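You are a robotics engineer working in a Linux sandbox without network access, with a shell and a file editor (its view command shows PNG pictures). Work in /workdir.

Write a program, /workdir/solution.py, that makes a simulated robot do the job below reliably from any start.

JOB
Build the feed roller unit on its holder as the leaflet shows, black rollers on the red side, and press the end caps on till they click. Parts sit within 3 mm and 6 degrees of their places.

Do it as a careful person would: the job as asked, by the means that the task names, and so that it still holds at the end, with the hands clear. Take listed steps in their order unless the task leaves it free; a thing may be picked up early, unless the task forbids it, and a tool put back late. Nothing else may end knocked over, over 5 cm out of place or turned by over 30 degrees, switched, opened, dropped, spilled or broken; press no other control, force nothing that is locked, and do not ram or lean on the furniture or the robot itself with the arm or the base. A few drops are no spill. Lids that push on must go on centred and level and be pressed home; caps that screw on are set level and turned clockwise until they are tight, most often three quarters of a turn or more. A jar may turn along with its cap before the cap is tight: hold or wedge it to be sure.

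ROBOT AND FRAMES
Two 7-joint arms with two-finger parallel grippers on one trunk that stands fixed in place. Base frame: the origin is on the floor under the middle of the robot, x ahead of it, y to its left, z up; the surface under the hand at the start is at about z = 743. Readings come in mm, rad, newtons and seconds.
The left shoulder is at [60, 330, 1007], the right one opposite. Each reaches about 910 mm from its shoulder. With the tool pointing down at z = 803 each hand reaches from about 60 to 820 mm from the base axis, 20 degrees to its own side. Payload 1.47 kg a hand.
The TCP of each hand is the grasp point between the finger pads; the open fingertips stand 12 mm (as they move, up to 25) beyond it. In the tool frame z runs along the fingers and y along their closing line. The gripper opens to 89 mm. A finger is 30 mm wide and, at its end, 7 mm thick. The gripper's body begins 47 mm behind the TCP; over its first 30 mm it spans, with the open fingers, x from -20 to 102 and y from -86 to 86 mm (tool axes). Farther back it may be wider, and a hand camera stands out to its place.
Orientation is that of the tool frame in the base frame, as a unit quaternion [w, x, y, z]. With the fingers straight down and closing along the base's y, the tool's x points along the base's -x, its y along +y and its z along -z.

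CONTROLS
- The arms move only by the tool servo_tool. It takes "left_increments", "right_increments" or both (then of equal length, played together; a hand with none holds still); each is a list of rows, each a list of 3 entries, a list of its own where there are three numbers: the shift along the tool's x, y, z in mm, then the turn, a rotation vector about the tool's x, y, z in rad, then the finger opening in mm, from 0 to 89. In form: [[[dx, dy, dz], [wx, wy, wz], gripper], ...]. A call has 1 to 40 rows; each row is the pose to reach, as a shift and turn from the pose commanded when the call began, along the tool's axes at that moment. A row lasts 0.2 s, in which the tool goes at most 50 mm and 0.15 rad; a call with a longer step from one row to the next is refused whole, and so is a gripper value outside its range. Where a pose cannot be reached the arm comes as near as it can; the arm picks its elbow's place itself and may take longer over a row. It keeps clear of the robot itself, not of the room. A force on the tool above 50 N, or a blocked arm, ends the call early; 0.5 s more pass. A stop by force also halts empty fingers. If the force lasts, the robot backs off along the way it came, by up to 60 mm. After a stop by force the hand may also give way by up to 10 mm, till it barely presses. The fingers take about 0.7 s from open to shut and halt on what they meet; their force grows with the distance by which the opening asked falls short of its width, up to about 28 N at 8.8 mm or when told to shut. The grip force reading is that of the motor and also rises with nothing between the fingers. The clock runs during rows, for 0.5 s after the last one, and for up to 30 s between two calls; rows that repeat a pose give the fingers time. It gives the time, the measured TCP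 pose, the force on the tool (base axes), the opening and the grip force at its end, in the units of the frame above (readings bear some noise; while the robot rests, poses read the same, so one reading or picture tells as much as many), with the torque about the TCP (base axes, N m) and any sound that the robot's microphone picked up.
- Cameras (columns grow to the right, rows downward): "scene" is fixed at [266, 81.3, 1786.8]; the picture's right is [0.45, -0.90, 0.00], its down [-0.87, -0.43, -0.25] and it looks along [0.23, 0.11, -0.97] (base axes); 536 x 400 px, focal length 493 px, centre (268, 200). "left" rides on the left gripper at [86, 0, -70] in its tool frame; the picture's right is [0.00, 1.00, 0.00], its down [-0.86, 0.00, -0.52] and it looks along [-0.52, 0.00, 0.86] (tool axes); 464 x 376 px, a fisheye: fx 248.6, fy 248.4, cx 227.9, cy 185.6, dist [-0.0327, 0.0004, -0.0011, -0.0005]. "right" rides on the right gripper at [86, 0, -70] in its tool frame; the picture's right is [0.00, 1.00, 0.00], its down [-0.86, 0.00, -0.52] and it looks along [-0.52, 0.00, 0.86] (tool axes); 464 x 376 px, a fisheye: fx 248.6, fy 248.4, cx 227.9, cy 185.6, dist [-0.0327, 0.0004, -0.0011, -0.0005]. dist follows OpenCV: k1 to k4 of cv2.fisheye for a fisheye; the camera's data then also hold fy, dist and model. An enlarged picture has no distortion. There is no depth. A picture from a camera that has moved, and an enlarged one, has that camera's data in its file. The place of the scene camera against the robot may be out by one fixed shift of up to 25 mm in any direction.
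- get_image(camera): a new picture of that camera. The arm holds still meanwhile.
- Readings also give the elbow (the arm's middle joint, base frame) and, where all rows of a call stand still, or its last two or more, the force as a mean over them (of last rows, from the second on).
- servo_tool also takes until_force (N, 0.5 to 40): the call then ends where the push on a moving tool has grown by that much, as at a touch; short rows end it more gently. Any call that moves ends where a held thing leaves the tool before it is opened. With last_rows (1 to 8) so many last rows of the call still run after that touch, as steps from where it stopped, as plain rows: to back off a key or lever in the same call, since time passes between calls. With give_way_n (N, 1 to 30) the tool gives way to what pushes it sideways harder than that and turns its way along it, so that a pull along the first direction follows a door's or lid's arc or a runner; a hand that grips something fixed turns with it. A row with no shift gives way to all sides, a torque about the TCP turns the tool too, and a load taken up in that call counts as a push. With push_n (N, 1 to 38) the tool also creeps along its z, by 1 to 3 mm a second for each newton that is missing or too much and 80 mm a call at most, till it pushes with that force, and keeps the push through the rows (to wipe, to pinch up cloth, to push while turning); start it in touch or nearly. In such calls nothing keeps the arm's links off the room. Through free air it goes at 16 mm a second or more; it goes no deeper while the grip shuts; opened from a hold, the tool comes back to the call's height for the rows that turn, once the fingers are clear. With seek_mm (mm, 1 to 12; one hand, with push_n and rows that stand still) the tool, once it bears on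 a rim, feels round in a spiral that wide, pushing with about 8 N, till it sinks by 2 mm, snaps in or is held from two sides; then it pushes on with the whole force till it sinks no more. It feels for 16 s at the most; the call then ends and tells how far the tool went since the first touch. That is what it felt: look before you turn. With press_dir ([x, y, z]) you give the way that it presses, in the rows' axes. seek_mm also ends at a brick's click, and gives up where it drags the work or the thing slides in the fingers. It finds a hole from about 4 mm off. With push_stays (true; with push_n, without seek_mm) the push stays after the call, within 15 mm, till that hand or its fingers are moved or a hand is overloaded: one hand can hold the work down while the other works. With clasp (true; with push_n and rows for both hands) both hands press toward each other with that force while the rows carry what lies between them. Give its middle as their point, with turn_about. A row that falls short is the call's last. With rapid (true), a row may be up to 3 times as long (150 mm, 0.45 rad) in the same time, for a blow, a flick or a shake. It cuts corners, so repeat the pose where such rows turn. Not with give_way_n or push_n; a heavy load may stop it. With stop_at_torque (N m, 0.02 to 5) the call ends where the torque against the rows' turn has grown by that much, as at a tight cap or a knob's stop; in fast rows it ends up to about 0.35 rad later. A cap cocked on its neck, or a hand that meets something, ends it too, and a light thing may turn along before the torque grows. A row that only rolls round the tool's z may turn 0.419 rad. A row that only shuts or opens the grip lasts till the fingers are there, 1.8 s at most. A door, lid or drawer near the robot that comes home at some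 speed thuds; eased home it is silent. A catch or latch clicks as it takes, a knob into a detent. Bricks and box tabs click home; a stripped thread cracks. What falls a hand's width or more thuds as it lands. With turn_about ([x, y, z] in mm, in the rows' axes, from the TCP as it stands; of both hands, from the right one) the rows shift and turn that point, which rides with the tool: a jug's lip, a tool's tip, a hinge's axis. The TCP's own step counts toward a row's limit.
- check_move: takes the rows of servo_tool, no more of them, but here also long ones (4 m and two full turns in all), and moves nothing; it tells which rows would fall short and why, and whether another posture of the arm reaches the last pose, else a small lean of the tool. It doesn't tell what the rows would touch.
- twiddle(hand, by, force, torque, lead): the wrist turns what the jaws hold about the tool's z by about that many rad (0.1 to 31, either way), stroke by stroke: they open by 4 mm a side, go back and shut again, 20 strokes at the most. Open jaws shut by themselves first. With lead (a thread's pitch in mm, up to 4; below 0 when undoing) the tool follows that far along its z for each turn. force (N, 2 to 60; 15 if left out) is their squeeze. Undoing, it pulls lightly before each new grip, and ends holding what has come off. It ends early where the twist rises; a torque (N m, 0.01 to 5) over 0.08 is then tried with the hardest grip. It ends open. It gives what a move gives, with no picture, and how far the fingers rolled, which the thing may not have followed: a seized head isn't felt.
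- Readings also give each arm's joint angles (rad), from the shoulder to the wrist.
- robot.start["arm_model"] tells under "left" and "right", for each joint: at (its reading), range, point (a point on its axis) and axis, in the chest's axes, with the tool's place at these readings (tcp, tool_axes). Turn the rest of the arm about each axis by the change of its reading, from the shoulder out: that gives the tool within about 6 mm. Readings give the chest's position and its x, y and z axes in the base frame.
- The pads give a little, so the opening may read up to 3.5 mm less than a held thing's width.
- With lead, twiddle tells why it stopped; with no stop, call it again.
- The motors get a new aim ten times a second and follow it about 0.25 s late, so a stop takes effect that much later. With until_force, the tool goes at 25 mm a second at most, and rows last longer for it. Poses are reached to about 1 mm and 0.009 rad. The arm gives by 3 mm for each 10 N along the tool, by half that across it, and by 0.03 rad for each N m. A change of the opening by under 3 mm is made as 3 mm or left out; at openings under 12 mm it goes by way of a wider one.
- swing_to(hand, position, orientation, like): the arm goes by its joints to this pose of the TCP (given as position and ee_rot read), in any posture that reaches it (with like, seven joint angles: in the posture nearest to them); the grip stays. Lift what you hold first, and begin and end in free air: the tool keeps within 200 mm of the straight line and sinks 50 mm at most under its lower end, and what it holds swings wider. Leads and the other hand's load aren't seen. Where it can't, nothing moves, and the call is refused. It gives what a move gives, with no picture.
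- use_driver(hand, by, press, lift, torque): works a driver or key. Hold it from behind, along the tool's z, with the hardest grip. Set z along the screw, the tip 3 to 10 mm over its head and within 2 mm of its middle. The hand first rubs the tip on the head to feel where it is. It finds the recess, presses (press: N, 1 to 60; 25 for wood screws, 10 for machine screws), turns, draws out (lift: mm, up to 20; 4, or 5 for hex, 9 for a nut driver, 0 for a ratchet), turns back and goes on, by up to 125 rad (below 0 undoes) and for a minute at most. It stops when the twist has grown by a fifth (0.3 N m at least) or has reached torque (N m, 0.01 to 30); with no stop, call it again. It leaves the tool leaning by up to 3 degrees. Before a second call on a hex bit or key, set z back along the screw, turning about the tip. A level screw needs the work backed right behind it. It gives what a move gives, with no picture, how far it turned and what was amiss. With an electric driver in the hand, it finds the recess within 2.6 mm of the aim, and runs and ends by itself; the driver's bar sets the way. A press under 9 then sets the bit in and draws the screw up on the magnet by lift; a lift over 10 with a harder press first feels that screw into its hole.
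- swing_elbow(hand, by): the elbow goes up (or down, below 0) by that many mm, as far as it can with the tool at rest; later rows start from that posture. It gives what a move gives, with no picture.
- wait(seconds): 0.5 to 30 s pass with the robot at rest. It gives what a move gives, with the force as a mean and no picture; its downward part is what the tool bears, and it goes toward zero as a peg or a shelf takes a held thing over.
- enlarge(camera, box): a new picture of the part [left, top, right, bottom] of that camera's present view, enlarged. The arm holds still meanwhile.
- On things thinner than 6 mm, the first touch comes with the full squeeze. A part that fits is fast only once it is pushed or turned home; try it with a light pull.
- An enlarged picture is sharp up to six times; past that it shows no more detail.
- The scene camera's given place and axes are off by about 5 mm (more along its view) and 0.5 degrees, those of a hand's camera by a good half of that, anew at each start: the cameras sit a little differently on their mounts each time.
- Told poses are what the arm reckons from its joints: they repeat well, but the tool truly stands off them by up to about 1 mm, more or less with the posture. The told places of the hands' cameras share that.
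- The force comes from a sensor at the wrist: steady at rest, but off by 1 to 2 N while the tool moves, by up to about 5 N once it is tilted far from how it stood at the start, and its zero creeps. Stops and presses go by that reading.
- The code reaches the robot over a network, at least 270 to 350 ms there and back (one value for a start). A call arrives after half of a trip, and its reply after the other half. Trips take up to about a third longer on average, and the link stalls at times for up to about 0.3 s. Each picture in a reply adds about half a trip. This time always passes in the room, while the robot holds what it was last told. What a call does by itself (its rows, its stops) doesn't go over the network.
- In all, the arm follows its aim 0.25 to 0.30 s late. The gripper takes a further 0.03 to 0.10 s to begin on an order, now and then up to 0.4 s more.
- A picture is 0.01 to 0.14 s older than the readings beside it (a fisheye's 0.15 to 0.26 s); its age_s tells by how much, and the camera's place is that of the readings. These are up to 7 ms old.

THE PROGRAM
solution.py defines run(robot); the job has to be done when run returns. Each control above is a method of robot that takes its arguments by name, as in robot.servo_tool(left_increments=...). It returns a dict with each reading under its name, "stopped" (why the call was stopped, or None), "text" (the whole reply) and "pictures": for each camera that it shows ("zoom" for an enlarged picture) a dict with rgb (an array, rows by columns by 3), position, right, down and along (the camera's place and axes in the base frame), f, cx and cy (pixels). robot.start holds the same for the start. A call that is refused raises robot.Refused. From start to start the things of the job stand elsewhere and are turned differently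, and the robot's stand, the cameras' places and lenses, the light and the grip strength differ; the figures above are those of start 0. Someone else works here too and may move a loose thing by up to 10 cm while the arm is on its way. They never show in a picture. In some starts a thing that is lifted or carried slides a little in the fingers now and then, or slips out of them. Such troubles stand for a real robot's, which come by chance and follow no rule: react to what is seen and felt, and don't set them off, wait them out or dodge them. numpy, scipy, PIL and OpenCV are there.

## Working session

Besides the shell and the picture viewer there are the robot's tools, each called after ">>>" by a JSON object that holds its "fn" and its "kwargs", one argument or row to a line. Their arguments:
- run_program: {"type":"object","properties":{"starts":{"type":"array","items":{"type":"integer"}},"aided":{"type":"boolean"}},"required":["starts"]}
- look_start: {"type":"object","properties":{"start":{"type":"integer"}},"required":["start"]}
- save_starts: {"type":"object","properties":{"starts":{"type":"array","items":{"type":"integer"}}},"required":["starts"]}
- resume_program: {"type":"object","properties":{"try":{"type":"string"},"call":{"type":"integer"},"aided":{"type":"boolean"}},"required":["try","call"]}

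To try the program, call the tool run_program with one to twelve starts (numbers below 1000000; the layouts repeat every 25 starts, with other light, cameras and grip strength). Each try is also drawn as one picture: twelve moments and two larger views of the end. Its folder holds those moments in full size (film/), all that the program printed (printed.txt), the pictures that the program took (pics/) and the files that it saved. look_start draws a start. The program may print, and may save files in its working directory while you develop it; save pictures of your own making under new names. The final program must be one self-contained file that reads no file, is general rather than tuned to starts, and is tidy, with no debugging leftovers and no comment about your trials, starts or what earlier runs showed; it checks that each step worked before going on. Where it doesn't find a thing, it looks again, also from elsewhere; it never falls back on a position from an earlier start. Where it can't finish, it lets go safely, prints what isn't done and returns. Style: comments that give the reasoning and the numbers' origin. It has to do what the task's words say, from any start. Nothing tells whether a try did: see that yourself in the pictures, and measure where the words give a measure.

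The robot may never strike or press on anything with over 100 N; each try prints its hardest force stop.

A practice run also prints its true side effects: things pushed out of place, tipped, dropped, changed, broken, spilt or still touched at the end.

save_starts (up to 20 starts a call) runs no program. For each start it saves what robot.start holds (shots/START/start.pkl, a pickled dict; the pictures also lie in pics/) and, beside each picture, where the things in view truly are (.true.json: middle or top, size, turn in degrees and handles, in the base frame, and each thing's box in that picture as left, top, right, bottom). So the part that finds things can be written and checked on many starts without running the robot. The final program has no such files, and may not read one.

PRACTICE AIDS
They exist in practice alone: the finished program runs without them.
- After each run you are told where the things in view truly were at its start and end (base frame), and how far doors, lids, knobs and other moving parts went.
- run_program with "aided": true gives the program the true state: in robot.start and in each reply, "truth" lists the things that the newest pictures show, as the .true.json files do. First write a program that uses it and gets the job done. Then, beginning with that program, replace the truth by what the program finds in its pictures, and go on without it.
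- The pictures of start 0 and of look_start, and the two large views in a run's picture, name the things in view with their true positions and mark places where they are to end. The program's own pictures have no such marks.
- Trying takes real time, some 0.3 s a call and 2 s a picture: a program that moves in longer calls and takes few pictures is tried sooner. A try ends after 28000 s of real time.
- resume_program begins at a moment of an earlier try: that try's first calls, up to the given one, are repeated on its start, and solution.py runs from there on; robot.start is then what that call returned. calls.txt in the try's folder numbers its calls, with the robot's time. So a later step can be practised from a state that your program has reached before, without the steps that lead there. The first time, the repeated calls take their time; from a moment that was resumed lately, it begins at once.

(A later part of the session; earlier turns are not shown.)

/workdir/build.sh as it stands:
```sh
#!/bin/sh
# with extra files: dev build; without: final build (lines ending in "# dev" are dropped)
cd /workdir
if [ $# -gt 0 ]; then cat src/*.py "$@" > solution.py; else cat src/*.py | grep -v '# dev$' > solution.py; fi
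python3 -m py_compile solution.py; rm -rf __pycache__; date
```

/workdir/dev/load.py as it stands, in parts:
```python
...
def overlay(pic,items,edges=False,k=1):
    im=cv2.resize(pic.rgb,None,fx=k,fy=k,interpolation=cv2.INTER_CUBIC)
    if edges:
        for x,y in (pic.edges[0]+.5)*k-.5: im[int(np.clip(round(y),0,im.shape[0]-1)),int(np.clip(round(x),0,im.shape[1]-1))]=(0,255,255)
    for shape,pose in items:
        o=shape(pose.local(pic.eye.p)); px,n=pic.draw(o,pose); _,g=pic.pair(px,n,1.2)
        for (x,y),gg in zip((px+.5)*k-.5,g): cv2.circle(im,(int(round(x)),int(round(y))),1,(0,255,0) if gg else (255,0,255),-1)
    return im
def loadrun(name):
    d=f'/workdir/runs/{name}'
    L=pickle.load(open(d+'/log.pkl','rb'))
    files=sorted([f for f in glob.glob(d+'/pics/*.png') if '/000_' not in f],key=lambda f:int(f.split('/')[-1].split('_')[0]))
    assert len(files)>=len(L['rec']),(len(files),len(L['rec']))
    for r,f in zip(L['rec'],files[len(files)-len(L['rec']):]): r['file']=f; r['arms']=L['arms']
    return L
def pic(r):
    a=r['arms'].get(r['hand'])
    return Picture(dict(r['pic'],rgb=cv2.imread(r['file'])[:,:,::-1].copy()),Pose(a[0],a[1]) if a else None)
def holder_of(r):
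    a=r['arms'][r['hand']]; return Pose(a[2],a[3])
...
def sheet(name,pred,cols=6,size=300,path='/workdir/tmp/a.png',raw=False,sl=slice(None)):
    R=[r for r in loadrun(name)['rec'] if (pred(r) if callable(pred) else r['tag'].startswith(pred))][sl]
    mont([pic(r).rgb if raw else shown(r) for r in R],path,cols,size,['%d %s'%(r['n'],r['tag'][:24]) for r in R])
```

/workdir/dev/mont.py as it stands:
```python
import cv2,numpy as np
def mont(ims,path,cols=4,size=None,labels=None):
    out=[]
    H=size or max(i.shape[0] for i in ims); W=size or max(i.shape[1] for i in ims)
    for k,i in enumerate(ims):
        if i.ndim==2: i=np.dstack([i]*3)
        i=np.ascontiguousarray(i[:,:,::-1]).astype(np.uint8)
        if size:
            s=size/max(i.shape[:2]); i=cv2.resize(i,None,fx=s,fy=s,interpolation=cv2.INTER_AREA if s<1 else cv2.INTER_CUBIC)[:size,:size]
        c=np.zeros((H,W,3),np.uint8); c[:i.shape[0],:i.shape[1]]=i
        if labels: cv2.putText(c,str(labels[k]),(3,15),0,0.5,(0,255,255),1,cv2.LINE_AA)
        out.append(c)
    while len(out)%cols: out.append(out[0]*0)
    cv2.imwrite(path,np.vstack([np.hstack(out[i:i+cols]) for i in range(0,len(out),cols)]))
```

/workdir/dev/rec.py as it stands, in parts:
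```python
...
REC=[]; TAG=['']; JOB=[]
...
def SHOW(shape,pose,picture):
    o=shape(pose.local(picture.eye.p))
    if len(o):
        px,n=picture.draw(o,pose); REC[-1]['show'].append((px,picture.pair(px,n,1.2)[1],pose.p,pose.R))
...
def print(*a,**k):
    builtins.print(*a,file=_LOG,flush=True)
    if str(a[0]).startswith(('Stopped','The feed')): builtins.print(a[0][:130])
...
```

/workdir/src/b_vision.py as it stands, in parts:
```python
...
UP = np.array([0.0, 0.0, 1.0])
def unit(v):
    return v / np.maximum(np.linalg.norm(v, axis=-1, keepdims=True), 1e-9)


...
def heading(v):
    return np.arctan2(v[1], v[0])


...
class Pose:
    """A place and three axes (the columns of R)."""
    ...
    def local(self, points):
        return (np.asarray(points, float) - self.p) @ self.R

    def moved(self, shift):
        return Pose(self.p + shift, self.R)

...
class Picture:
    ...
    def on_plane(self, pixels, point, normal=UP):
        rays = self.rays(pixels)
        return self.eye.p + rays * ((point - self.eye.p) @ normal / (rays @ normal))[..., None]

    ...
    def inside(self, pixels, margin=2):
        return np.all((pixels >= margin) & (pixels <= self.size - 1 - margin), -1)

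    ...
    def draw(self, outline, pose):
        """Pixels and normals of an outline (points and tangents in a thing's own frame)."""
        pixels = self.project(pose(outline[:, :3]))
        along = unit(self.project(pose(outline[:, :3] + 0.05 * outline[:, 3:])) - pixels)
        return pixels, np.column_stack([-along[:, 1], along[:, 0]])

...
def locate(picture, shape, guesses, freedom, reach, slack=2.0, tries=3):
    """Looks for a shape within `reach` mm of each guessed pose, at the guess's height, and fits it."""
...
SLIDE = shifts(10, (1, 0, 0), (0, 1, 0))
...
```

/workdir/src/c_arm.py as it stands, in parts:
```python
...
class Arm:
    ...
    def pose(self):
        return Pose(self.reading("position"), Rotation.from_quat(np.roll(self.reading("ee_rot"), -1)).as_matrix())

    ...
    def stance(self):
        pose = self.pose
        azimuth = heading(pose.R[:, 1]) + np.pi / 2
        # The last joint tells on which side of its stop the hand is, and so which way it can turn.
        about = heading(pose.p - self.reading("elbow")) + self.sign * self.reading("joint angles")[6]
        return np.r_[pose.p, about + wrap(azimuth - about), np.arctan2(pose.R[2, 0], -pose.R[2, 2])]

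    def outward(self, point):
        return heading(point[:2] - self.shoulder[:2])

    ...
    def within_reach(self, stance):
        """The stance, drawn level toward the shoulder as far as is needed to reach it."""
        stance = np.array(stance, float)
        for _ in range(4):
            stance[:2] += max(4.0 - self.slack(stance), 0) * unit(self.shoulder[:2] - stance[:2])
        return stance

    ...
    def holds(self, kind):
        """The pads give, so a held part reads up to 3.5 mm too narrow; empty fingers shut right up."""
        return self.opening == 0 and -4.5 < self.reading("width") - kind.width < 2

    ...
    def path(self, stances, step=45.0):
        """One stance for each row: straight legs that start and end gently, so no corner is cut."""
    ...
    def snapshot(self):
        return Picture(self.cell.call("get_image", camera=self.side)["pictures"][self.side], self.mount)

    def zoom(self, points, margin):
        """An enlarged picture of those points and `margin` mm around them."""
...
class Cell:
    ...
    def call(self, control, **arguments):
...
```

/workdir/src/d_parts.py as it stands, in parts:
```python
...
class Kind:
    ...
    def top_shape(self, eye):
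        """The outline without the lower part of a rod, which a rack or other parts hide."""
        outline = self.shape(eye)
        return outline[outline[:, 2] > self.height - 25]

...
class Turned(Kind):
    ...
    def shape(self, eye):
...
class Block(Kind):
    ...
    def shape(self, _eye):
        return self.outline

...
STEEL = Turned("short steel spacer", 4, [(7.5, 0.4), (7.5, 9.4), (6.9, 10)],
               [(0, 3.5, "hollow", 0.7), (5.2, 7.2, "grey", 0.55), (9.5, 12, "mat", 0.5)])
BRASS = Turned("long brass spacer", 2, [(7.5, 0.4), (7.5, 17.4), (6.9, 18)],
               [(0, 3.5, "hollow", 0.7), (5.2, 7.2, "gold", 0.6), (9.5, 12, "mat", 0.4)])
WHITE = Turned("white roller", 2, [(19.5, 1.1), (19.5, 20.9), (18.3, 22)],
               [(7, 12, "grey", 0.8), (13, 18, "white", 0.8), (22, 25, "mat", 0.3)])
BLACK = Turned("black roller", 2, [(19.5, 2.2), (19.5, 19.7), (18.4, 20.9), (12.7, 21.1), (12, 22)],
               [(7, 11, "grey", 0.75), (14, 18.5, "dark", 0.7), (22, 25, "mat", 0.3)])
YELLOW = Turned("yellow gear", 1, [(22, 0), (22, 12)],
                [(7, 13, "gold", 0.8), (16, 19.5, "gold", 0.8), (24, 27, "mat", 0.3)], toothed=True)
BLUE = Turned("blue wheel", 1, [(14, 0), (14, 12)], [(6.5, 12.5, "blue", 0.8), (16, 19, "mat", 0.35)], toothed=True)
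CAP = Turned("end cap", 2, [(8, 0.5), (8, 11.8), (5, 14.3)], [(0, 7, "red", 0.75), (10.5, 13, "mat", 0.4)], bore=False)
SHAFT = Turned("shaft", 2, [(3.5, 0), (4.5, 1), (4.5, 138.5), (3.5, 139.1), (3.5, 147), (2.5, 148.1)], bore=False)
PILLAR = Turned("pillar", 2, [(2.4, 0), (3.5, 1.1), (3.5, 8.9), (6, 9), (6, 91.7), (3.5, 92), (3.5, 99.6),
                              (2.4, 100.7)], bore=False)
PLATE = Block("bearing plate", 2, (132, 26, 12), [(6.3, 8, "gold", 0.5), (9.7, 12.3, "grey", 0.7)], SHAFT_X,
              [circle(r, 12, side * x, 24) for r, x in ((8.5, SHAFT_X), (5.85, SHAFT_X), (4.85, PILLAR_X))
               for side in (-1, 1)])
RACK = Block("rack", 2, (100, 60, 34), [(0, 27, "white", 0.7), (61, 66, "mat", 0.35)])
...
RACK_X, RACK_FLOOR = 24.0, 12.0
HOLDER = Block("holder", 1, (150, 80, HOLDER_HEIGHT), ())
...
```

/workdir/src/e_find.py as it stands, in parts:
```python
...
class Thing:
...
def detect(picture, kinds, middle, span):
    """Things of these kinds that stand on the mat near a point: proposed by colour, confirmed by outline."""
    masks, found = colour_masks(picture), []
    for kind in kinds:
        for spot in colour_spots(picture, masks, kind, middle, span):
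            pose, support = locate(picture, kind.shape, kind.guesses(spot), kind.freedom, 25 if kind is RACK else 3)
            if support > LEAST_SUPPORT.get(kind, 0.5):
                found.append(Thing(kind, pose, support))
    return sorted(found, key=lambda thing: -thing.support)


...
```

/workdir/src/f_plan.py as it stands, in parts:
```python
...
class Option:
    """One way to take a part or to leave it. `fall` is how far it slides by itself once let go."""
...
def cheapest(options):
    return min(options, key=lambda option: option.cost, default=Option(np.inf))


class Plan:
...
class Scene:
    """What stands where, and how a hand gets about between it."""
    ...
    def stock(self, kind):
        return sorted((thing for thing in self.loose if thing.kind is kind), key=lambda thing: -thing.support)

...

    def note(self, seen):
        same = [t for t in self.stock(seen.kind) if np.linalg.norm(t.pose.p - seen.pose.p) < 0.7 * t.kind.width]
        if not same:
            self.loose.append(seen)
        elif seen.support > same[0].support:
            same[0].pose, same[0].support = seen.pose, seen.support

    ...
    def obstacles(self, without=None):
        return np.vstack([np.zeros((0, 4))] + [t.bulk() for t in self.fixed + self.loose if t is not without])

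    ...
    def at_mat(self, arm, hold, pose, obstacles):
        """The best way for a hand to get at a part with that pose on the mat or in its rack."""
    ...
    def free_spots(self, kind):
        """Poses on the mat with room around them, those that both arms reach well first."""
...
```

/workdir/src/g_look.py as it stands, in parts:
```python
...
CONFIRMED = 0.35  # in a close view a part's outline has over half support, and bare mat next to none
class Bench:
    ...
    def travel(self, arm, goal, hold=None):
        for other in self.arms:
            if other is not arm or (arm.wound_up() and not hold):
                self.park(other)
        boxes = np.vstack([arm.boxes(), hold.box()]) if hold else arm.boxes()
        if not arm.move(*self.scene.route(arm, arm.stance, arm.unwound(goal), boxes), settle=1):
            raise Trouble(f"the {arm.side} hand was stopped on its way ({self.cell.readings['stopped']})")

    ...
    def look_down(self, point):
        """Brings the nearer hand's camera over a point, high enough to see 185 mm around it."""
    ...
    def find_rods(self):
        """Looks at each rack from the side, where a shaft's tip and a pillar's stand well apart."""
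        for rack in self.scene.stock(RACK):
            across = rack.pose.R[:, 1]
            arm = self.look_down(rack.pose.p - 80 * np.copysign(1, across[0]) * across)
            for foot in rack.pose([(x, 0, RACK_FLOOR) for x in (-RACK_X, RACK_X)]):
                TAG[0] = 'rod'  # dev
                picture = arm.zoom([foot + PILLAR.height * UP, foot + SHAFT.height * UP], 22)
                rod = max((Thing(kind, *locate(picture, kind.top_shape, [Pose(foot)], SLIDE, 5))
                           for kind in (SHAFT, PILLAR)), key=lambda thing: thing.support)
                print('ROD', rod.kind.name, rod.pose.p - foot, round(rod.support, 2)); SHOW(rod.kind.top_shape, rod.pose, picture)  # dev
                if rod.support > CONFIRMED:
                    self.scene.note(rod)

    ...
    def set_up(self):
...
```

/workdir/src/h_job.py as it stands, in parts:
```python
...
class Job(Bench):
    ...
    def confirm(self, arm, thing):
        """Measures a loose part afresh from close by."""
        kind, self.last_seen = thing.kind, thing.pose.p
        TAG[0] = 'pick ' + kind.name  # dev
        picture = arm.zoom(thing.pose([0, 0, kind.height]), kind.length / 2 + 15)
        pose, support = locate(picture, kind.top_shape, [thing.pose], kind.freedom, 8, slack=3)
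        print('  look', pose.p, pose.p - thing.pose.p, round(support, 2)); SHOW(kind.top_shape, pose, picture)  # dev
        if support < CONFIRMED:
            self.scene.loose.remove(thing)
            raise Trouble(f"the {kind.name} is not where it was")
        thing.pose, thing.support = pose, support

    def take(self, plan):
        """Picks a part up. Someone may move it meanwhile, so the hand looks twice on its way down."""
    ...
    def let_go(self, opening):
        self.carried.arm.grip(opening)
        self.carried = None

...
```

```bash
cd /workdir && cat > tmp/x.py <<'E'
import sys; sys.path.insert(0,'/workdir/dev')
from load import *
L=loadrun('011_start2')
R=L['rec']
for i,r in enumerate(R[:60]): print(i,r['n'],r['tag'],r['name'],r['hand'],end=' | ')
sheet('011_start2','rod',4,330,sl=slice(0,4))
E
python3 tmp/x.py
```

```text
0 1  left left | 1 2  right right | 2 6  zoom right | 3 8  zoom right | 4 10  zoom right | 5 14  zoom right | 6 16  zoom right | 7 18  zoom right | 8 22  zoom left | 9 24  zoom left | 10 26  zoom left | 11 28  zoom left | 12 30  zoom left | 13 32  zoom left | 14 34  left left | 15 35  zoom left | 16 36  zoom left | 17 37  zoom left | 18 38  zoom left | 19 40  left left | 20 41  zoom left | 21 42  zoom left | 22 43  zoom left | 23 44  zoom left | 24 47  right right | 25 48  zoom right | 26 49  zoom right | 27 50  zoom right | 28 51  zoom right | 29 53  right right | 30 54  zoom right | 31 55  zoom right | 32 56  zoom right | 33 57  zoom right | 34 61  right right | 35 62  zoom right | 36 63  zoom right | 37 64  zoom right | 38 65  zoom right | 39 67  right right | 40 68  zoom right | 41 69  zoom right | 42 70  zoom right | 43 71  zoom right | 44 74 rod zoom left | 45 75 rod zoom left | 46 78 rod zoom right | 47 79 rod zoom right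 | 48 81 pick short steel spacer zoom right | 49 83 pick short steel spacer zoom right | 50 85 pick short steel spacer zoom right | 51 87  right right | 52 88  zoom right | 53 89  zoom right | 54 90  zoom right | 55 91  zoom right | 56 93 pick shaft zoom right | 57 95 pick shaft zoom right | 58 101 held shaft zoom right | 59 102 holder zoom right | 
```

View /workdir/tmp/a.png

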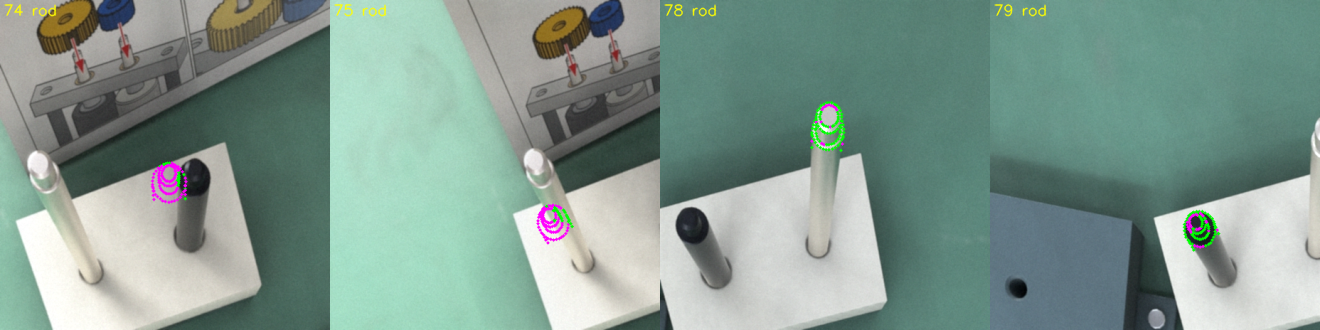

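```bash
cd /workdir && cat > tmp/x.py <<'E'
import sys; sys.path.insert(0,'/workdir/dev')
from load import *
ims=[];lab=[]
for run in ('011_start2','011_start6','011_start15','011_start22'):
    R=loadrun(run)['rec']
    for i,r in enumerate(R[14:44]):
        if r['name']!='zoom': continue
        p=pic(r); H=holder_of(r); mid=p.on_plane(p.size/2,(H.p[2]-26)*UP)
        for t in detect(p,[RACK],mid,140):
            px,_=p.draw(RACK.outline,t.pose)
            print(run,i,t.pose.p,round(np.degrees(heading(t.pose.R[:,0]))),round(t.support,2),p.inside(px).mean().round(2))
            if t.support>0.9: ims.append(overlay(p,[(RACK.shape,t.pose)])); lab.append(f'{run[9:]} {i} {t.support:.2f}')
mont(ims[:12],'tmp/a.png',4,330,lab)
E
python3 tmp/x.py
```

```text
011_start2 6 [808.26   3.7  733.41] 82 0.98 0.69
011_start2 12 [ 703.26 -241.17  733.95] 110 0.9 1.0
011_start2 13 [808.13  -4.82 733.95] 83 0.96 1.0
011_start2 13 [808.13  -4.82 733.95] 83 0.96 1.0
011_start2 14 [808.1   -4.67 733.95] 83 0.96 1.0
011_start2 14 [808.1   -4.67 733.95] 83 0.96 1.0
011_start2 16 [ 699.8  -232.97  733.95] 109 0.81 0.54
011_start2 26 [ 899.11 -363.33  733.95] -2 0.78 0.61
011_start2 29 [ 704.31 -241.01  733.95] 110 0.92 0.86
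011_start6 6 [704.54 352.79 732.78] 100 0.9 1.0
011_start6 7 [704.62 353.   732.78] 100 0.95 1.0
011_start6 12 [735.19 -25.37 732.78] 108 0.79 0.52
011_start6 13 [704.08 352.61 732.78] 100 0.81 0.49
011_start15 1 [708.63 157.5  746.76] 70 0.87 0.63
011_start15 28 [ 753.75 -253.26  746.63] 87 0.87 0.63
011_start15 29 [ 753.62 -253.11  746.63] 87 0.96 1.0
011_start22 7 [677.95 136.39 734.01] 101 0.9 1.0
011_start22 13 [680.19 129.6  734.28] 102 0.83 0.51
011_start22 14 [680.19 129.66 734.28] 102 0.96 0.65
011_start22 23 [ 652.   -264.62  734.28] 95 0.79 0.5
```

View /workdir/tmp/a.png

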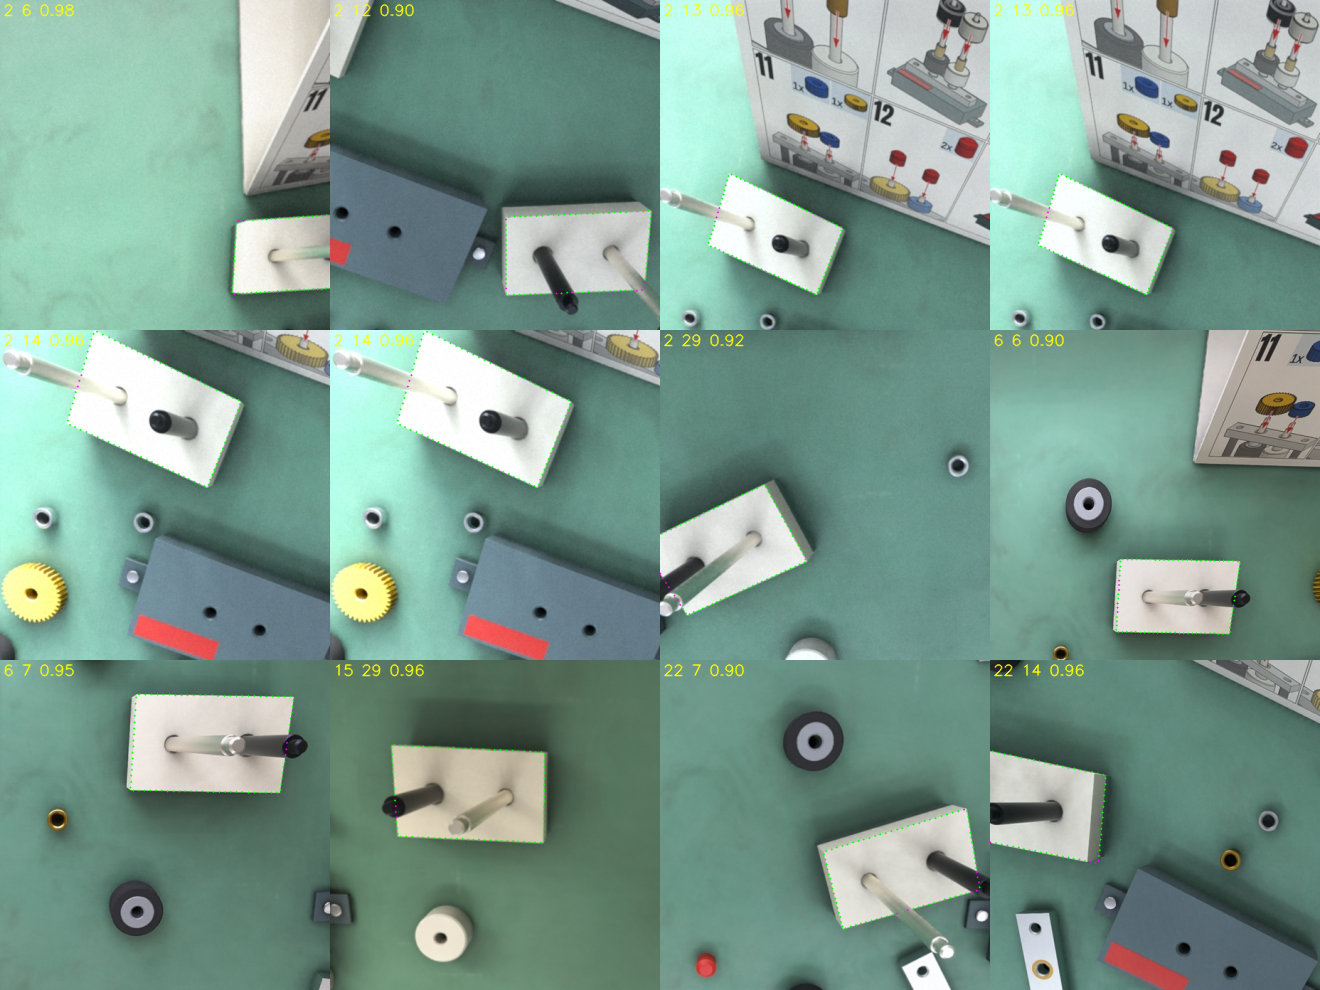

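```bash
cd /workdir && python3 - <<'E'
import re
def sub(f,a,b):
    s=open(f).read(); assert s.count(a)==1,(f,a,s.count(a)); open(f,'w').write(s.replace(a,b))
sub('src/e_find.py','''                found.append(Thing(kind, pose, support))
''','''                # A view that cuts the thing off leaves its place in doubt, so a whole view outranks it.
                pixels, _ = picture.draw(kind.shape(pose.local(picture.eye.p)), pose)
                found.append(Thing(kind, pose, support * picture.inside(pixels).mean()))
''')
sub('src/g_look.py','''            for foot in rack.pose([(x, 0, RACK_FLOOR) for x in (-RACK_X, RACK_X)]):
''','''            TAG[0] = 'rack'  # dev
            picture = arm.zoom(rack.pose([0, 0, RACK.height]), 85)
            rack.pose, rack.support = locate(picture, RACK.shape, [rack.pose], RACK.freedom, 20)
            SHOW(RACK.shape, rack.pose, picture); print('RACK', round(rack.support, 2))  # dev
            if rack.support < 0.5:
                self.scene.loose.remove(rack)
                continue
            for foot in rack.pose([(x, 0, RACK_FLOOR) for x in (-RACK_X, RACK_X)]):
''')
sub('src/g_look.py','''[Pose(foot)], SLIDE, 5))''','''[Pose(foot)], SLIDE, 8))''')
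sub('src/g_look.py','''                if rod.support > CONFIRMED:
''','''                if rod.support > 0.5:  # the other rod's flanks alone give up to 0.43
''')
sub('src/f_plan.py','''    def note(self, seen):
''','''    def hidden(self, points, eye):
        """Which of these points lie behind the holder or a rack."""
        along = points[:, None] + unit(eye - points)[:, None] * np.arange(2, 90, 2)[:, None]
        blocks = [thing for thing in self.fixed + self.loose if thing.kind in (HOLDER, RACK)]
        sizes = [np.array([b.kind.length / 2, b.kind.width / 2, b.kind.height]) for b in blocks]
        return np.any([(np.abs(b.pose.local(along)) < size).all(2).any(1) for b, size in zip(blocks, sizes)], 0)

    def note(self, seen):
''')
sub('src/h_job.py','''        """Measures a loose part afresh from close by."""
        kind, self.last_seen = thing.kind, thing.pose.p
        TAG[0] = 'pick ' + kind.name  # dev
        picture = arm.zoom(thing.pose([0, 0, kind.height]), kind.length / 2 + 15)
        pose, support = locate(picture, kind.top_shape, [thing.pose], kind.freedom, 8, slack=3)
        print('  look', pose.p, pose.p - thing.pose.p, round(support, 2)); SHOW(kind.top_shape, pose, picture)  # dev
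''','''        """Measures a loose part afresh from close by, unless it is mostly hidden from there."""
        kind, self.last_seen = thing.kind, thing.pose.p
        TAG[0] = 'pick ' + kind.name  # dev
        picture = arm.zoom(thing.pose([0, 0, kind.height]), kind.length / 2 + 15)
        outline = kind.top_shape(thing.pose.local(picture.eye.p))
        shown = ~self.scene.hidden(thing.pose(outline[:, :3]), picture.eye.p)
        if shown.mean() < 0.4:
            print('HIDDEN', kind.name, shown.mean())  # dev
            return
        pose, support = locate(picture, lambda _eye: outline[shown], [thing.pose], kind.freedom, 8, slack=3)
        print('  look', pose.p, pose.p - thing.pose.p, round(support, 2)); SHOW(lambda _eye: outline[shown], pose, picture)  # dev
''')
E
cat > tmp/x.py <<'E'
import sys; sys.path.insert(0,'/workdir/dev')
from load import *
R=loadrun('011_start22')['rec']
print([r for r in R if r['truth']][5]['truth'])
ims=[]
for r in [r for r in R if r['tag'].startswith('pick short')]:
    p=pic(r); H=holder_of(r); S=Scene(); S.fixed=[Thing(HOLDER,H.moved(-26*UP))]
    g=Pose(*r['show'][0][2:])
    if np.linalg.norm(g.p[:2]-[567,-78])>12: continue
    o=STEEL.top_shape(g.local(p.eye.p)); sh=~S.hidden(g(o[:,:3]),p.eye.p)
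    q,s=locate(p,lambda e:o[sh],[g],SLIDE,8,slack=3) 
    print(r['n'],sh.mean().round(2),q.p,round(s,2)); 
    if len(ims)<3 and sh.any(): ims.append(overlay(p,[(lambda e:o[sh],q)]))
    else: break
mont(ims,'tmp/a.png',3,330)
E
python3 tmp/x.py | cut -c1-900
```

```text
[{'name': 'roller shaft', 'centre': [674.0, 161.0, 820.0], 'size': [9.0, 9.0, 148.0], 'yaw': -79.0, 'tilt': 0, 'foot_top_z': [746.0, 894.0]}, {'name': 'black pillar', 'centre': [683.0, 114.0, 796.0], 'size': [12.0, 12.0, 101.0], 'yaw': -79.0, 'tilt': 0, 'foot_top_z': [746.0, 847.0]}, {'name': 'bearing plate', 'centre': [539.0, 91.0, 740.0], 'size': [132.0, 26.0, 12.0], 'yaw': -156.0, 'tilt': 0, 'foot_top_z': [734.0, 746.0]}, {'name': 'short steel spacer', 'centre': [733.0, -24.0, 739.0], 'size': [15.0, 15.0, 10.0], 'yaw': 93.0, 'tilt': 0, 'foot_top_z': [734.0, 744.0]}, {'name': 'black rubber roller', 'centre': [562.0, 206.0, 745.0], 'size': [39.0, 39.0, 22.0], 'yaw': -157.0, 'tilt': 0, 'foot_top_z': [734.0, 756.0]}, {'name': 'short steel spacer', 'centre': [567.0, -78.0, 739.0], 'size': [15.0, 15.0, 10.0], 'yaw': 64.0, 'tilt': 0, 'foot_top_z': [734.0, 744.0]}, {'name': 'black rubber roll
83 1.0 [566.93 -78.15 734.01] 0.72
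85 0.52 [567.51 -77.81 734.01] 0.79
87 0.25 [567.9  -77.69 734.01] 0.84
390 1.0 [567.03 -77.93 734.01] 0.73
```

View /workdir/tmp/a.png

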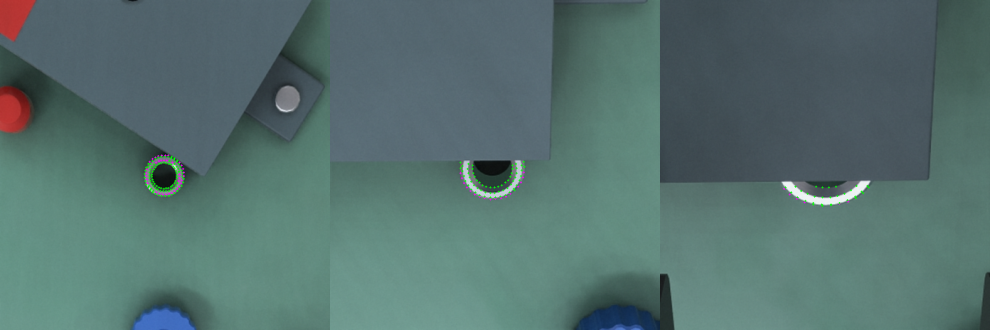

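```bash
cd /workdir && sed -i 's/if shown.mean() < 0.4:/if shown.mean() < 0.2:/' src/h_job.py && cat > dev/p6.py <<'E'

# probe: drop each part and photograph where it ends
def _build(self):
    self.set_up(); scene=self.scene
    order=[t for k in (BRASS,CAP,STEEL,SHAFT,PILLAR,BLACK,WHITE,BLUE,YELLOW,PLATE) for t in scene.stock(k)[:2 if k in (BRASS,CAP,STEEL) else 1]]
    for i,thing in enumerate(order):
        try:
            ob=scene.obstacles(thing)
            plan=cheapest(Plan(a,thing,h,scene.at_mat(a,h,thing.pose,ob),Option(0)) for a in self.arms for h in holds(thing.kind,(0,)))
            if not np.isfinite(plan.cost): continue
            self.take(plan); arm=plan.arm
            h=(170,50)[(i+int(scene.table*10))%2]
            p=thing.pose.p.copy()
            if thing.kind.is_rod or i%3==0: p=scene.free_spots(PLATE if thing.kind.is_rod else thing.kind)[3*i].p
            p[2]=scene.table+h
            self.travel(arm,arm.within_reach(plan.hold.stance(p,arm.outward(p))),plan.hold)
            p=(arm.pose*plan.hold.pose).p
            self.let_go(plan.take.opening)
            self.cell.call('wait',seconds=3)
            arm=self.look_down(p); p[2]=scene.table
            TAG[0]='whole '+thing.kind.name; arm.snapshot()
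            TAG[0]=f'drop {h} '+thing.kind.name; arm.zoom(p,130 if thing.kind.is_rod else 90); REC[-1]['at']=p
            print('DROP',thing.kind.name,h,p)
        except Trouble as t:
            print('TROUBLE',t)
            if self.carried: self.let_go(89)
Job.build=_build
E
./build.sh dev/rec.py dev/p6.py
```

```text
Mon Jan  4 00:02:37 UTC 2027
```

>>> {"fn": "run_program", "kwargs": {
  "starts": [1,4,5,7,8,11],
  "aided": true
}}

```text
start 1: the program ran to its end; ended at 554 s after 266 calls; force stops 0; side effects: none; picture: runs/012_start1/film.png
truly, at the start (base frame, mm): roller shaft middle [514.0, 297.0, 827.0], turned -86.0 degrees; black pillar middle [517.0, 249.0, 804.0], turned -86.0 degrees; bearing plate middle [399.0, 238.0, 747.0], turned 115.0 degrees; short steel spacer middle [455.0, 385.0, 746.0], turned 113.0 degrees; black rubber roller middle [404.0, 364.0, 752.0], turned -81.0 degrees; short steel spacer middle [724.0, 75.0, 746.0], turned 55.0 degrees; black rubber roller middle [691.0, 343.0, 752.0], turned -23.0 degrees; long brass spacer middle [604.0, 266.0, 750.0], turned -122.0 degrees; yellow drive gear middle [660.0, 209.0, 747.0], turned 117.0 degrees; roller shaft middle [653.0, -148.0, 827.0], turned -90.0 degrees; black pillar middle [653.0, -100.0, 804.0], turned -90.0 degrees; bearing plate middle [501.0, -30.0, 747.0], turned 120.0 degrees; short steel spacer middle [649.0, 125.0, 746.0], turned 168.0 degrees; white pinch roller middle [493.0, 90.0, 752.0], turned -136.0 degrees; short steel spacer middle [517.0, 189.0, 746.0], turned 142.0 degrees; white pinch roller middle [460.0, -250.0, 752.0], turned 82.0 degrees
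truly, at the end (base frame, mm): roller shaft middle [394.0, -16.0, 746.0], turned -161.0 degrees; black pillar middle [354.0, 89.0, 792.0], turned -116.0 degrees; bearing plate middle [399.0, 238.0, 747.0], turned 115.0 degrees; short steel spacer middle [455.0, 385.0, 746.0], turned 113.0 degrees; black rubber roller middle [444.0, 237.0, 752.0], turned 118.0 degrees; short steel spacer middle [715.0, 35.0, 746.0], turned 67.0 degrees; black rubber roller middle [691.0, 343.0, 752.0], turned -23.0 degrees; long brass spacer middle [457.0, 56.0, 749.0], turned 170.0 degrees; yellow drive gear middle [660.0, 210.0, 747.0], turned 114.0 degrees; roller shaft middle [653.0, -148.0, 827.0], turned -90.0 degrees; black pillar middle [653.0, -100.0, 804.0], turned -90.0 degrees; bearing plate middle [501.0, -30.0, 747.0], turned 120.0 degrees; short steel spacer middle [649.0, 125.0, 746.0], turned 168.0 degrees; white pinch roller middle [493.0, 90.0, 752.0], turned -136.0 degrees; short steel spacer middle [535.0, 176.0, 749.0], turned 55.0 degrees; white pinch roller middle [425.0, -123.0, 752.0], turned 103.0 degrees
The feed roller unit is built, and both end caps clicked.

start 4: the program ran to its end; ended at 584 s after 276 calls; force stops 0; side effects: fr long2 on the floor; picture: runs/012_start4/film.png
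truly, at the start (base frame, mm): roller shaft middle [778.0, -112.0, 821.0], turned -105.0 degrees; black pillar middle [766.0, -159.0, 798.0], turned -105.0 degrees; bearing plate middle [533.0, -132.0, 741.0], turned -92.0 degrees; short steel spacer middle [571.0, -196.0, 740.0], turned -143.0 degrees; black rubber roller middle [574.0, 24.0, 746.0], turned 172.0 degrees; short steel spacer middle [707.0, 80.0, 740.0], turned -61.0 degrees; black rubber roller middle [610.0, -119.0, 746.0], turned 5.0 degrees; long brass spacer middle [820.0, -31.0, 744.0], turned 112.0 degrees; yellow drive gear middle [595.0, 95.0, 741.0], turned -159.0 degrees; roller shaft middle [695.0, -427.0, 821.0], turned -111.0 degrees; black pillar middle [712.0, -382.0, 798.0], turned -111.0 degrees; bearing plate middle [463.0, -346.0, 741.0], turned 67.0 degrees; short steel spacer middle [747.0, -205.0, 740.0], turned -101.0 degrees; white pinch roller middle [719.0, -263.0, 746.0], turned 178.0 degrees; short steel spacer middle [688.0, -315.0, 740.0], turned 147.0 degrees; white pinch roller middle [457.0, -474.0, 746.0], turned -67.0 degrees
truly, at the end (base frame, mm): roller shaft middle [529.0, 154.0, 809.0], turned -94.0 degrees; black pillar middle [456.0, -229.0, 741.0], turned 173.0 degrees; bearing plate middle [533.0, -132.0, 741.0], turned -92.0 degrees; short steel spacer middle [570.0, -173.0, 740.0], turned -119.0 degrees; black rubber roller middle [612.0, 35.0, 746.0], turned -76.0 degrees; short steel spacer middle [707.0, 80.0, 740.0], turned -61.0 degrees; black rubber roller middle [610.0, -119.0, 746.0], turned 5.0 degrees; long brass spacer middle [824.0, -23.0, 744.0], turned 117.0 degrees; yellow drive gear middle [596.0, 96.0, 741.0], turned -151.0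 degrees; roller shaft middle [695.0, -427.0, 821.0], turned -111.0 degrees; black pillar middle [712.0, -382.0, 798.0], turned -111.0 degrees; bearing plate middle [582.0, 138.0, 741.0], turned 35.0 degrees; short steel spacer middle [739.0, -192.0, 740.0], turned -144.0 degrees; white pinch roller middle [653.0, -5.0, 746.0], turned -139.0 degrees; short steel spacer middle [688.0, -315.0, 740.0], turned 147.0 degrees; white pinch roller middle [457.0, -474.0, 746.0], turned -67.0 degrees
The feed roller unit is built, and both end caps clicked.

start 5: the program ran to its end; ended at 557 s after 273 calls; force stops 0; side effects: fr pillar2 on the floor; picture: runs/012_start5/film.png
truly, at the start (base frame, mm): roller shaft middle [720.0, 151.0, 827.0], turned -110.0 degrees; black pillar middle [704.0, 106.0, 803.0], turned -110.0 degrees; bearing plate middle [560.0, -264.0, 747.0], turned -25.0 degrees; short steel spacer middle [782.0, -92.0, 746.0], turned 61.0 degrees; black rubber roller middle [568.0, 134.0, 752.0], turned -64.0 degrees; short steel spacer middle [567.0, -202.0, 746.0], turned 40.0 degrees; black rubber roller middle [494.0, 106.0, 752.0], turned 44.0 degrees; long brass spacer middle [591.0, 51.0, 750.0], turned 90.0 degrees; yellow drive gear middle [499.0, 10.0, 747.0], turned -68.0 degrees; roller shaft middle [676.0, -358.0, 827.0], turned -109.0 degrees; black pillar middle [692.0, -312.0, 803.0], turned -109.0 degrees; bearing plate middle [540.0, -106.0, 747.0], turned 99.0 degrees; short steel spacer middle [711.0, -431.0, 746.0], turned -121.0 degrees; white pinch roller middle [438.0, -210.0, 752.0], turned -140.0 degrees; short steel spacer middle [586.0, -327.0, 746.0], turned 2.0 degrees; white pinch roller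 middle [643.0, -430.0, 752.0], turned 46.0 degrees
truly, at the end (base frame, mm): roller shaft middle [720.0, 151.0, 827.0], turned -110.0 degrees; black pillar middle [704.0, 106.0, 803.0], turned -110.0 degrees; bearing plate middle [561.0, -263.0, 747.0], turned 6.0 degrees; short steel spacer middle [443.0, -53.0, 748.0], turned 177.0 degrees; black rubber roller middle [568.0, 134.0, 752.0], turned -64.0 degrees; short steel spacer middle [567.0, -202.0, 746.0], turned 40.0 degrees; black rubber roller middle [494.0, 105.0, 752.0], turned 37.0 degrees; long brass spacer middle [389.0, -2.0, 748.0], turned 123.0 degrees; yellow drive gear middle [468.0, 5.0, 747.0], turned -74.0 degrees; roller shaft middle [401.0, -91.0, 815.0], turned -110.0 degrees; black pillar middle [365.0, 217.0, 7.0], turned 38.0 degrees; bearing plate middle [540.0, -106.0, 747.0], turned 99.0 degrees; short steel spacer middle [689.0, -366.0, 780.0], turned -84.0 degrees; white pinch roller middle [438.0, -210.0, 752.0], turned -140.0 degrees; short steel spacer middle [586.0, -327.0, 746.0], turned 2.0 degrees; white pinch roller middle [644.0, -430.0, 752.0], turned 0.0 degrees
The feed roller unit is built, and both end caps clicked.

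start 7: the program ran to its end; ended at 562 s after 266 calls; force stops 0; side effects: none; picture: runs/012_start7/film.png
truly, at the start (base frame, mm): roller shaft middle [745.0, 242.0, 827.0], turned -87.0 degrees; black pillar middle [748.0, 194.0, 804.0], turned -87.0 degrees; bearing plate middle [768.0, 70.0, 747.0], turned 137.0 degrees; short steel spacer middle [543.0, -150.0, 746.0], turned -109.0 degrees; black rubber roller middle [669.0, 337.0, 752.0], turned -54.0 degrees; short steel spacer middle [569.0, 91.0, 746.0], turned 29.0 degrees; black rubber roller middle [611.0, 268.0, 752.0], turned -105.0 degrees; long brass spacer middle [496.0, 109.0, 750.0], turned -133.0 degrees; yellow drive gear middle [406.0, 333.0, 747.0], turned 170.0 degrees; roller shaft middle [719.0, -181.0, 827.0], turned -86.0 degrees; black pillar middle [716.0, -134.0, 804.0], turned -86.0 degrees; bearing plate middle [474.0, -18.0, 747.0], turned -76.0 degrees; short steel spacer middle [520.0, -14.0, 746.0], turned 29.0 degrees; white pinch roller middle [492.0, -177.0, 752.0], turned 135.0 degrees; short steel spacer middle [610.0, 186.0, 746.0], turned -144.0 degrees; white pinch roller middle [649.0, -76.0, 752.0], turned -85.0 degrees
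truly, at the end (base frame, mm): 
The feed roller unit is built, and both end caps clicked.

start 8: the program ran to its end; ended at 543 s after 271 calls; force stops 0; side effects: fr cap1 on the floor; picture: runs/012_start8/film.png
truly, at the start (base frame, mm): roller shaft middle [726.0, 48.0, 826.0], turned -96.0 degrees; black pillar middle [721.0, 0.0, 802.0], turned -96.0 degrees; bearing plate middle [605.0, 56.0, 745.0], turned 178.0 degrees; short steel spacer middle [558.0, 155.0, 744.0], turned -56.0 degrees; black rubber roller middle [696.0, -73.0, 750.0], turned -154.0 degrees; short steel spacer middle [653.0, -191.0, 744.0], turned 159.0 degrees; black rubber roller middle [463.0, -122.0, 750.0], turned 40.0 degrees; long brass spacer middle [468.0, -284.0, 748.0], turned 69.0 degrees; yellow drive gear middle [469.0, 122.0, 745.0], turned -180.0 degrees; roller shaft middle [626.0, -410.0, 826.0], turned -85.0 degrees; black pillar middle [622.0, -362.0, 802.0], turned -85.0 degrees; bearing plate middle [695.0, -244.0, 745.0], turned -93.0 degrees; short steel spacer middle [524.0, -99.0, 744.0], turned 155.0 degrees; white pinch roller middle [506.0, -213.0, 750.0], turned -25.0 degrees; short steel spacer middle [372.0, -394.0, 744.0], turned -7.0 degrees; white pinch roller middle [487.0, -432.0, 750.0], turned -14.0 degrees
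truly, at the end (base frame, mm): 
The feed roller unit is built, and both end caps clicked.

start 11: the program ran to its end; ended at 532 s after 263 calls; force stops 0; side effects: none; picture: runs/012_start11/film.png
truly, at the start (base frame, mm): roller shaft middle [736.0, 61.0, 832.0], turned -137.0 degrees; black pillar middle [701.0, 29.0, 808.0], turned -137.0 degrees; bearing plate middle [559.0, 35.0, 751.0], turned -13.0 degrees; short steel spacer middle [556.0, -128.0, 750.0], turned -95.0 degrees; black rubber roller middle [799.0, -155.0, 756.0], turned 37.0 degrees; short steel spacer middle [599.0, -46.0, 750.0], turned 7.0 degrees; black rubber roller middle [549.0, 102.0, 756.0], turned -29.0 degrees; long brass spacer middle [486.0, -144.0, 754.0], turned 108.0 degrees; yellow drive gear middle [677.0, 169.0, 751.0], turned -91.0 degrees; roller shaft middle [637.0, -373.0, 832.0], turned -101.0 degrees; black pillar middle [646.0, -326.0, 808.0], turned -101.0 degrees; bearing plate middle [502.0, -434.0, 751.0], turned -28.0 degrees; short steel spacer middle [589.0, -176.0, 750.0], turned 110.0 degrees; white pinch roller middle [776.0, -256.0, 756.0], turned 106.0 degrees; short steel spacer middle [713.0, -243.0, 750.0], turned 170.0 degrees; white pinch roller middle [531.0, -220.0, 756.0], turned -60.0 degrees
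truly, at the end (base frame, mm): roller shaft middle [387.0, -272.0, 750.0], turned 145.0 degrees; black pillar middle [701.0, 29.0, 808.0], turned -137.0 degrees; bearing plate middle [384.0, -196.0, 753.0], turned -13.0 degrees; short steel spacer middle [545.0, -82.0, 750.0], turned -62.0 degrees; black rubber roller middle [793.0, -194.0, 765.0], turned -6.0 degrees; short steel spacer middle [599.0, -46.0, 750.0], turned 7.0 degrees; black rubber roller middle [549.0, 102.0, 756.0], turned -29.0 degrees; long brass spacer middle [453.0, -92.0, 754.0], turned 110.0 degrees; yellow drive gear middle [711.0, 187.0, 768.0], turned -39.0 degrees; roller shaft middle [637.0, -373.0, 832.0], turned -101.0 degrees; black pillar middle [454.0, -68.0, 751.0], turned -130.0 degrees; bearing plate middle [502.0, -434.0, 751.0], turned -28.0 degrees; short steel spacer middle [589.0, -176.0, 750.0], turned 110.0 degrees; white pinch roller middle [776.0, -256.0, 756.0], turned 106.0 degrees; short steel spacer middle [732.0, -261.0, 750.0], turned -113.0 degrees; white pinch roller middle [473.0, -115.0, 765.0], turned 14.0 degrees
The feed roller unit is built, and both end caps clicked.
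```

```bash
cd /workdir && grep -h "^RACK\|^ROD" runs/012*/log.txt | awk '{printf "%s:%s ",substr($1$2,1,5),$NF}'; echo; grep "TROUBLE\|HIDDEN" runs/012*/log.txt | cut -c1-150; cat > tmp/x.py <<'E'
import sys; sys.path.insert(0,'/workdir/dev')
from load import *
ims=[];lab=[]
for s in (1,4,5,7,8,11):
    R=loadrun(f'012_start{s}')['rec']
    for r in [r for r in R if r['tag'].startswith('drop')][:6]:
        ims.append(pic(r).rgb); lab.append(f"{s} "+r['tag'][5:19])
mont(ims,'tmp/a.png',6,250,lab)
E
python3 tmp/x.py
```

```text
RACK0:0.94 RODsh:0.79 RODpi:0.8 RACK0:0.96 RODpi:0.82 RODsh:0.83 RACK0:0.9 RODsh:0.8 RODpi:0.75 RACK0:0.96 RODpi:0.71 RODsh:0.81 RACK0:0.96 RODpi:0.73 RODsh:0.8 RACK0:0.94 RODsh:0.79 RODpi:0.71 RACK0:0.96 RODpi:0.75 RODsh:0.79 RACK0:0.95 RODsh:0.81 RODpi:0.82 RACK0:0.94 RODsh:0.77 RODpi:0.76 RACK0:0.95 RODpi:0.7 RODsh:0.78 RACK0:0.96 RODsh:0.9 RODpi:0.82 RACK0:0.95 RODpi:0.81 RODsh:0.86 
runs/012_start1/log.txt:TROUBLE the fingers did not get hold of the bearing plate
runs/012_start11/log.txt:TROUBLE the long brass spacer is not where it was
runs/012_start5/log.txt:TROUBLE the end cap is not where it was
runs/012_start7/log.txt:TROUBLE the long brass spacer is not where it was
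```

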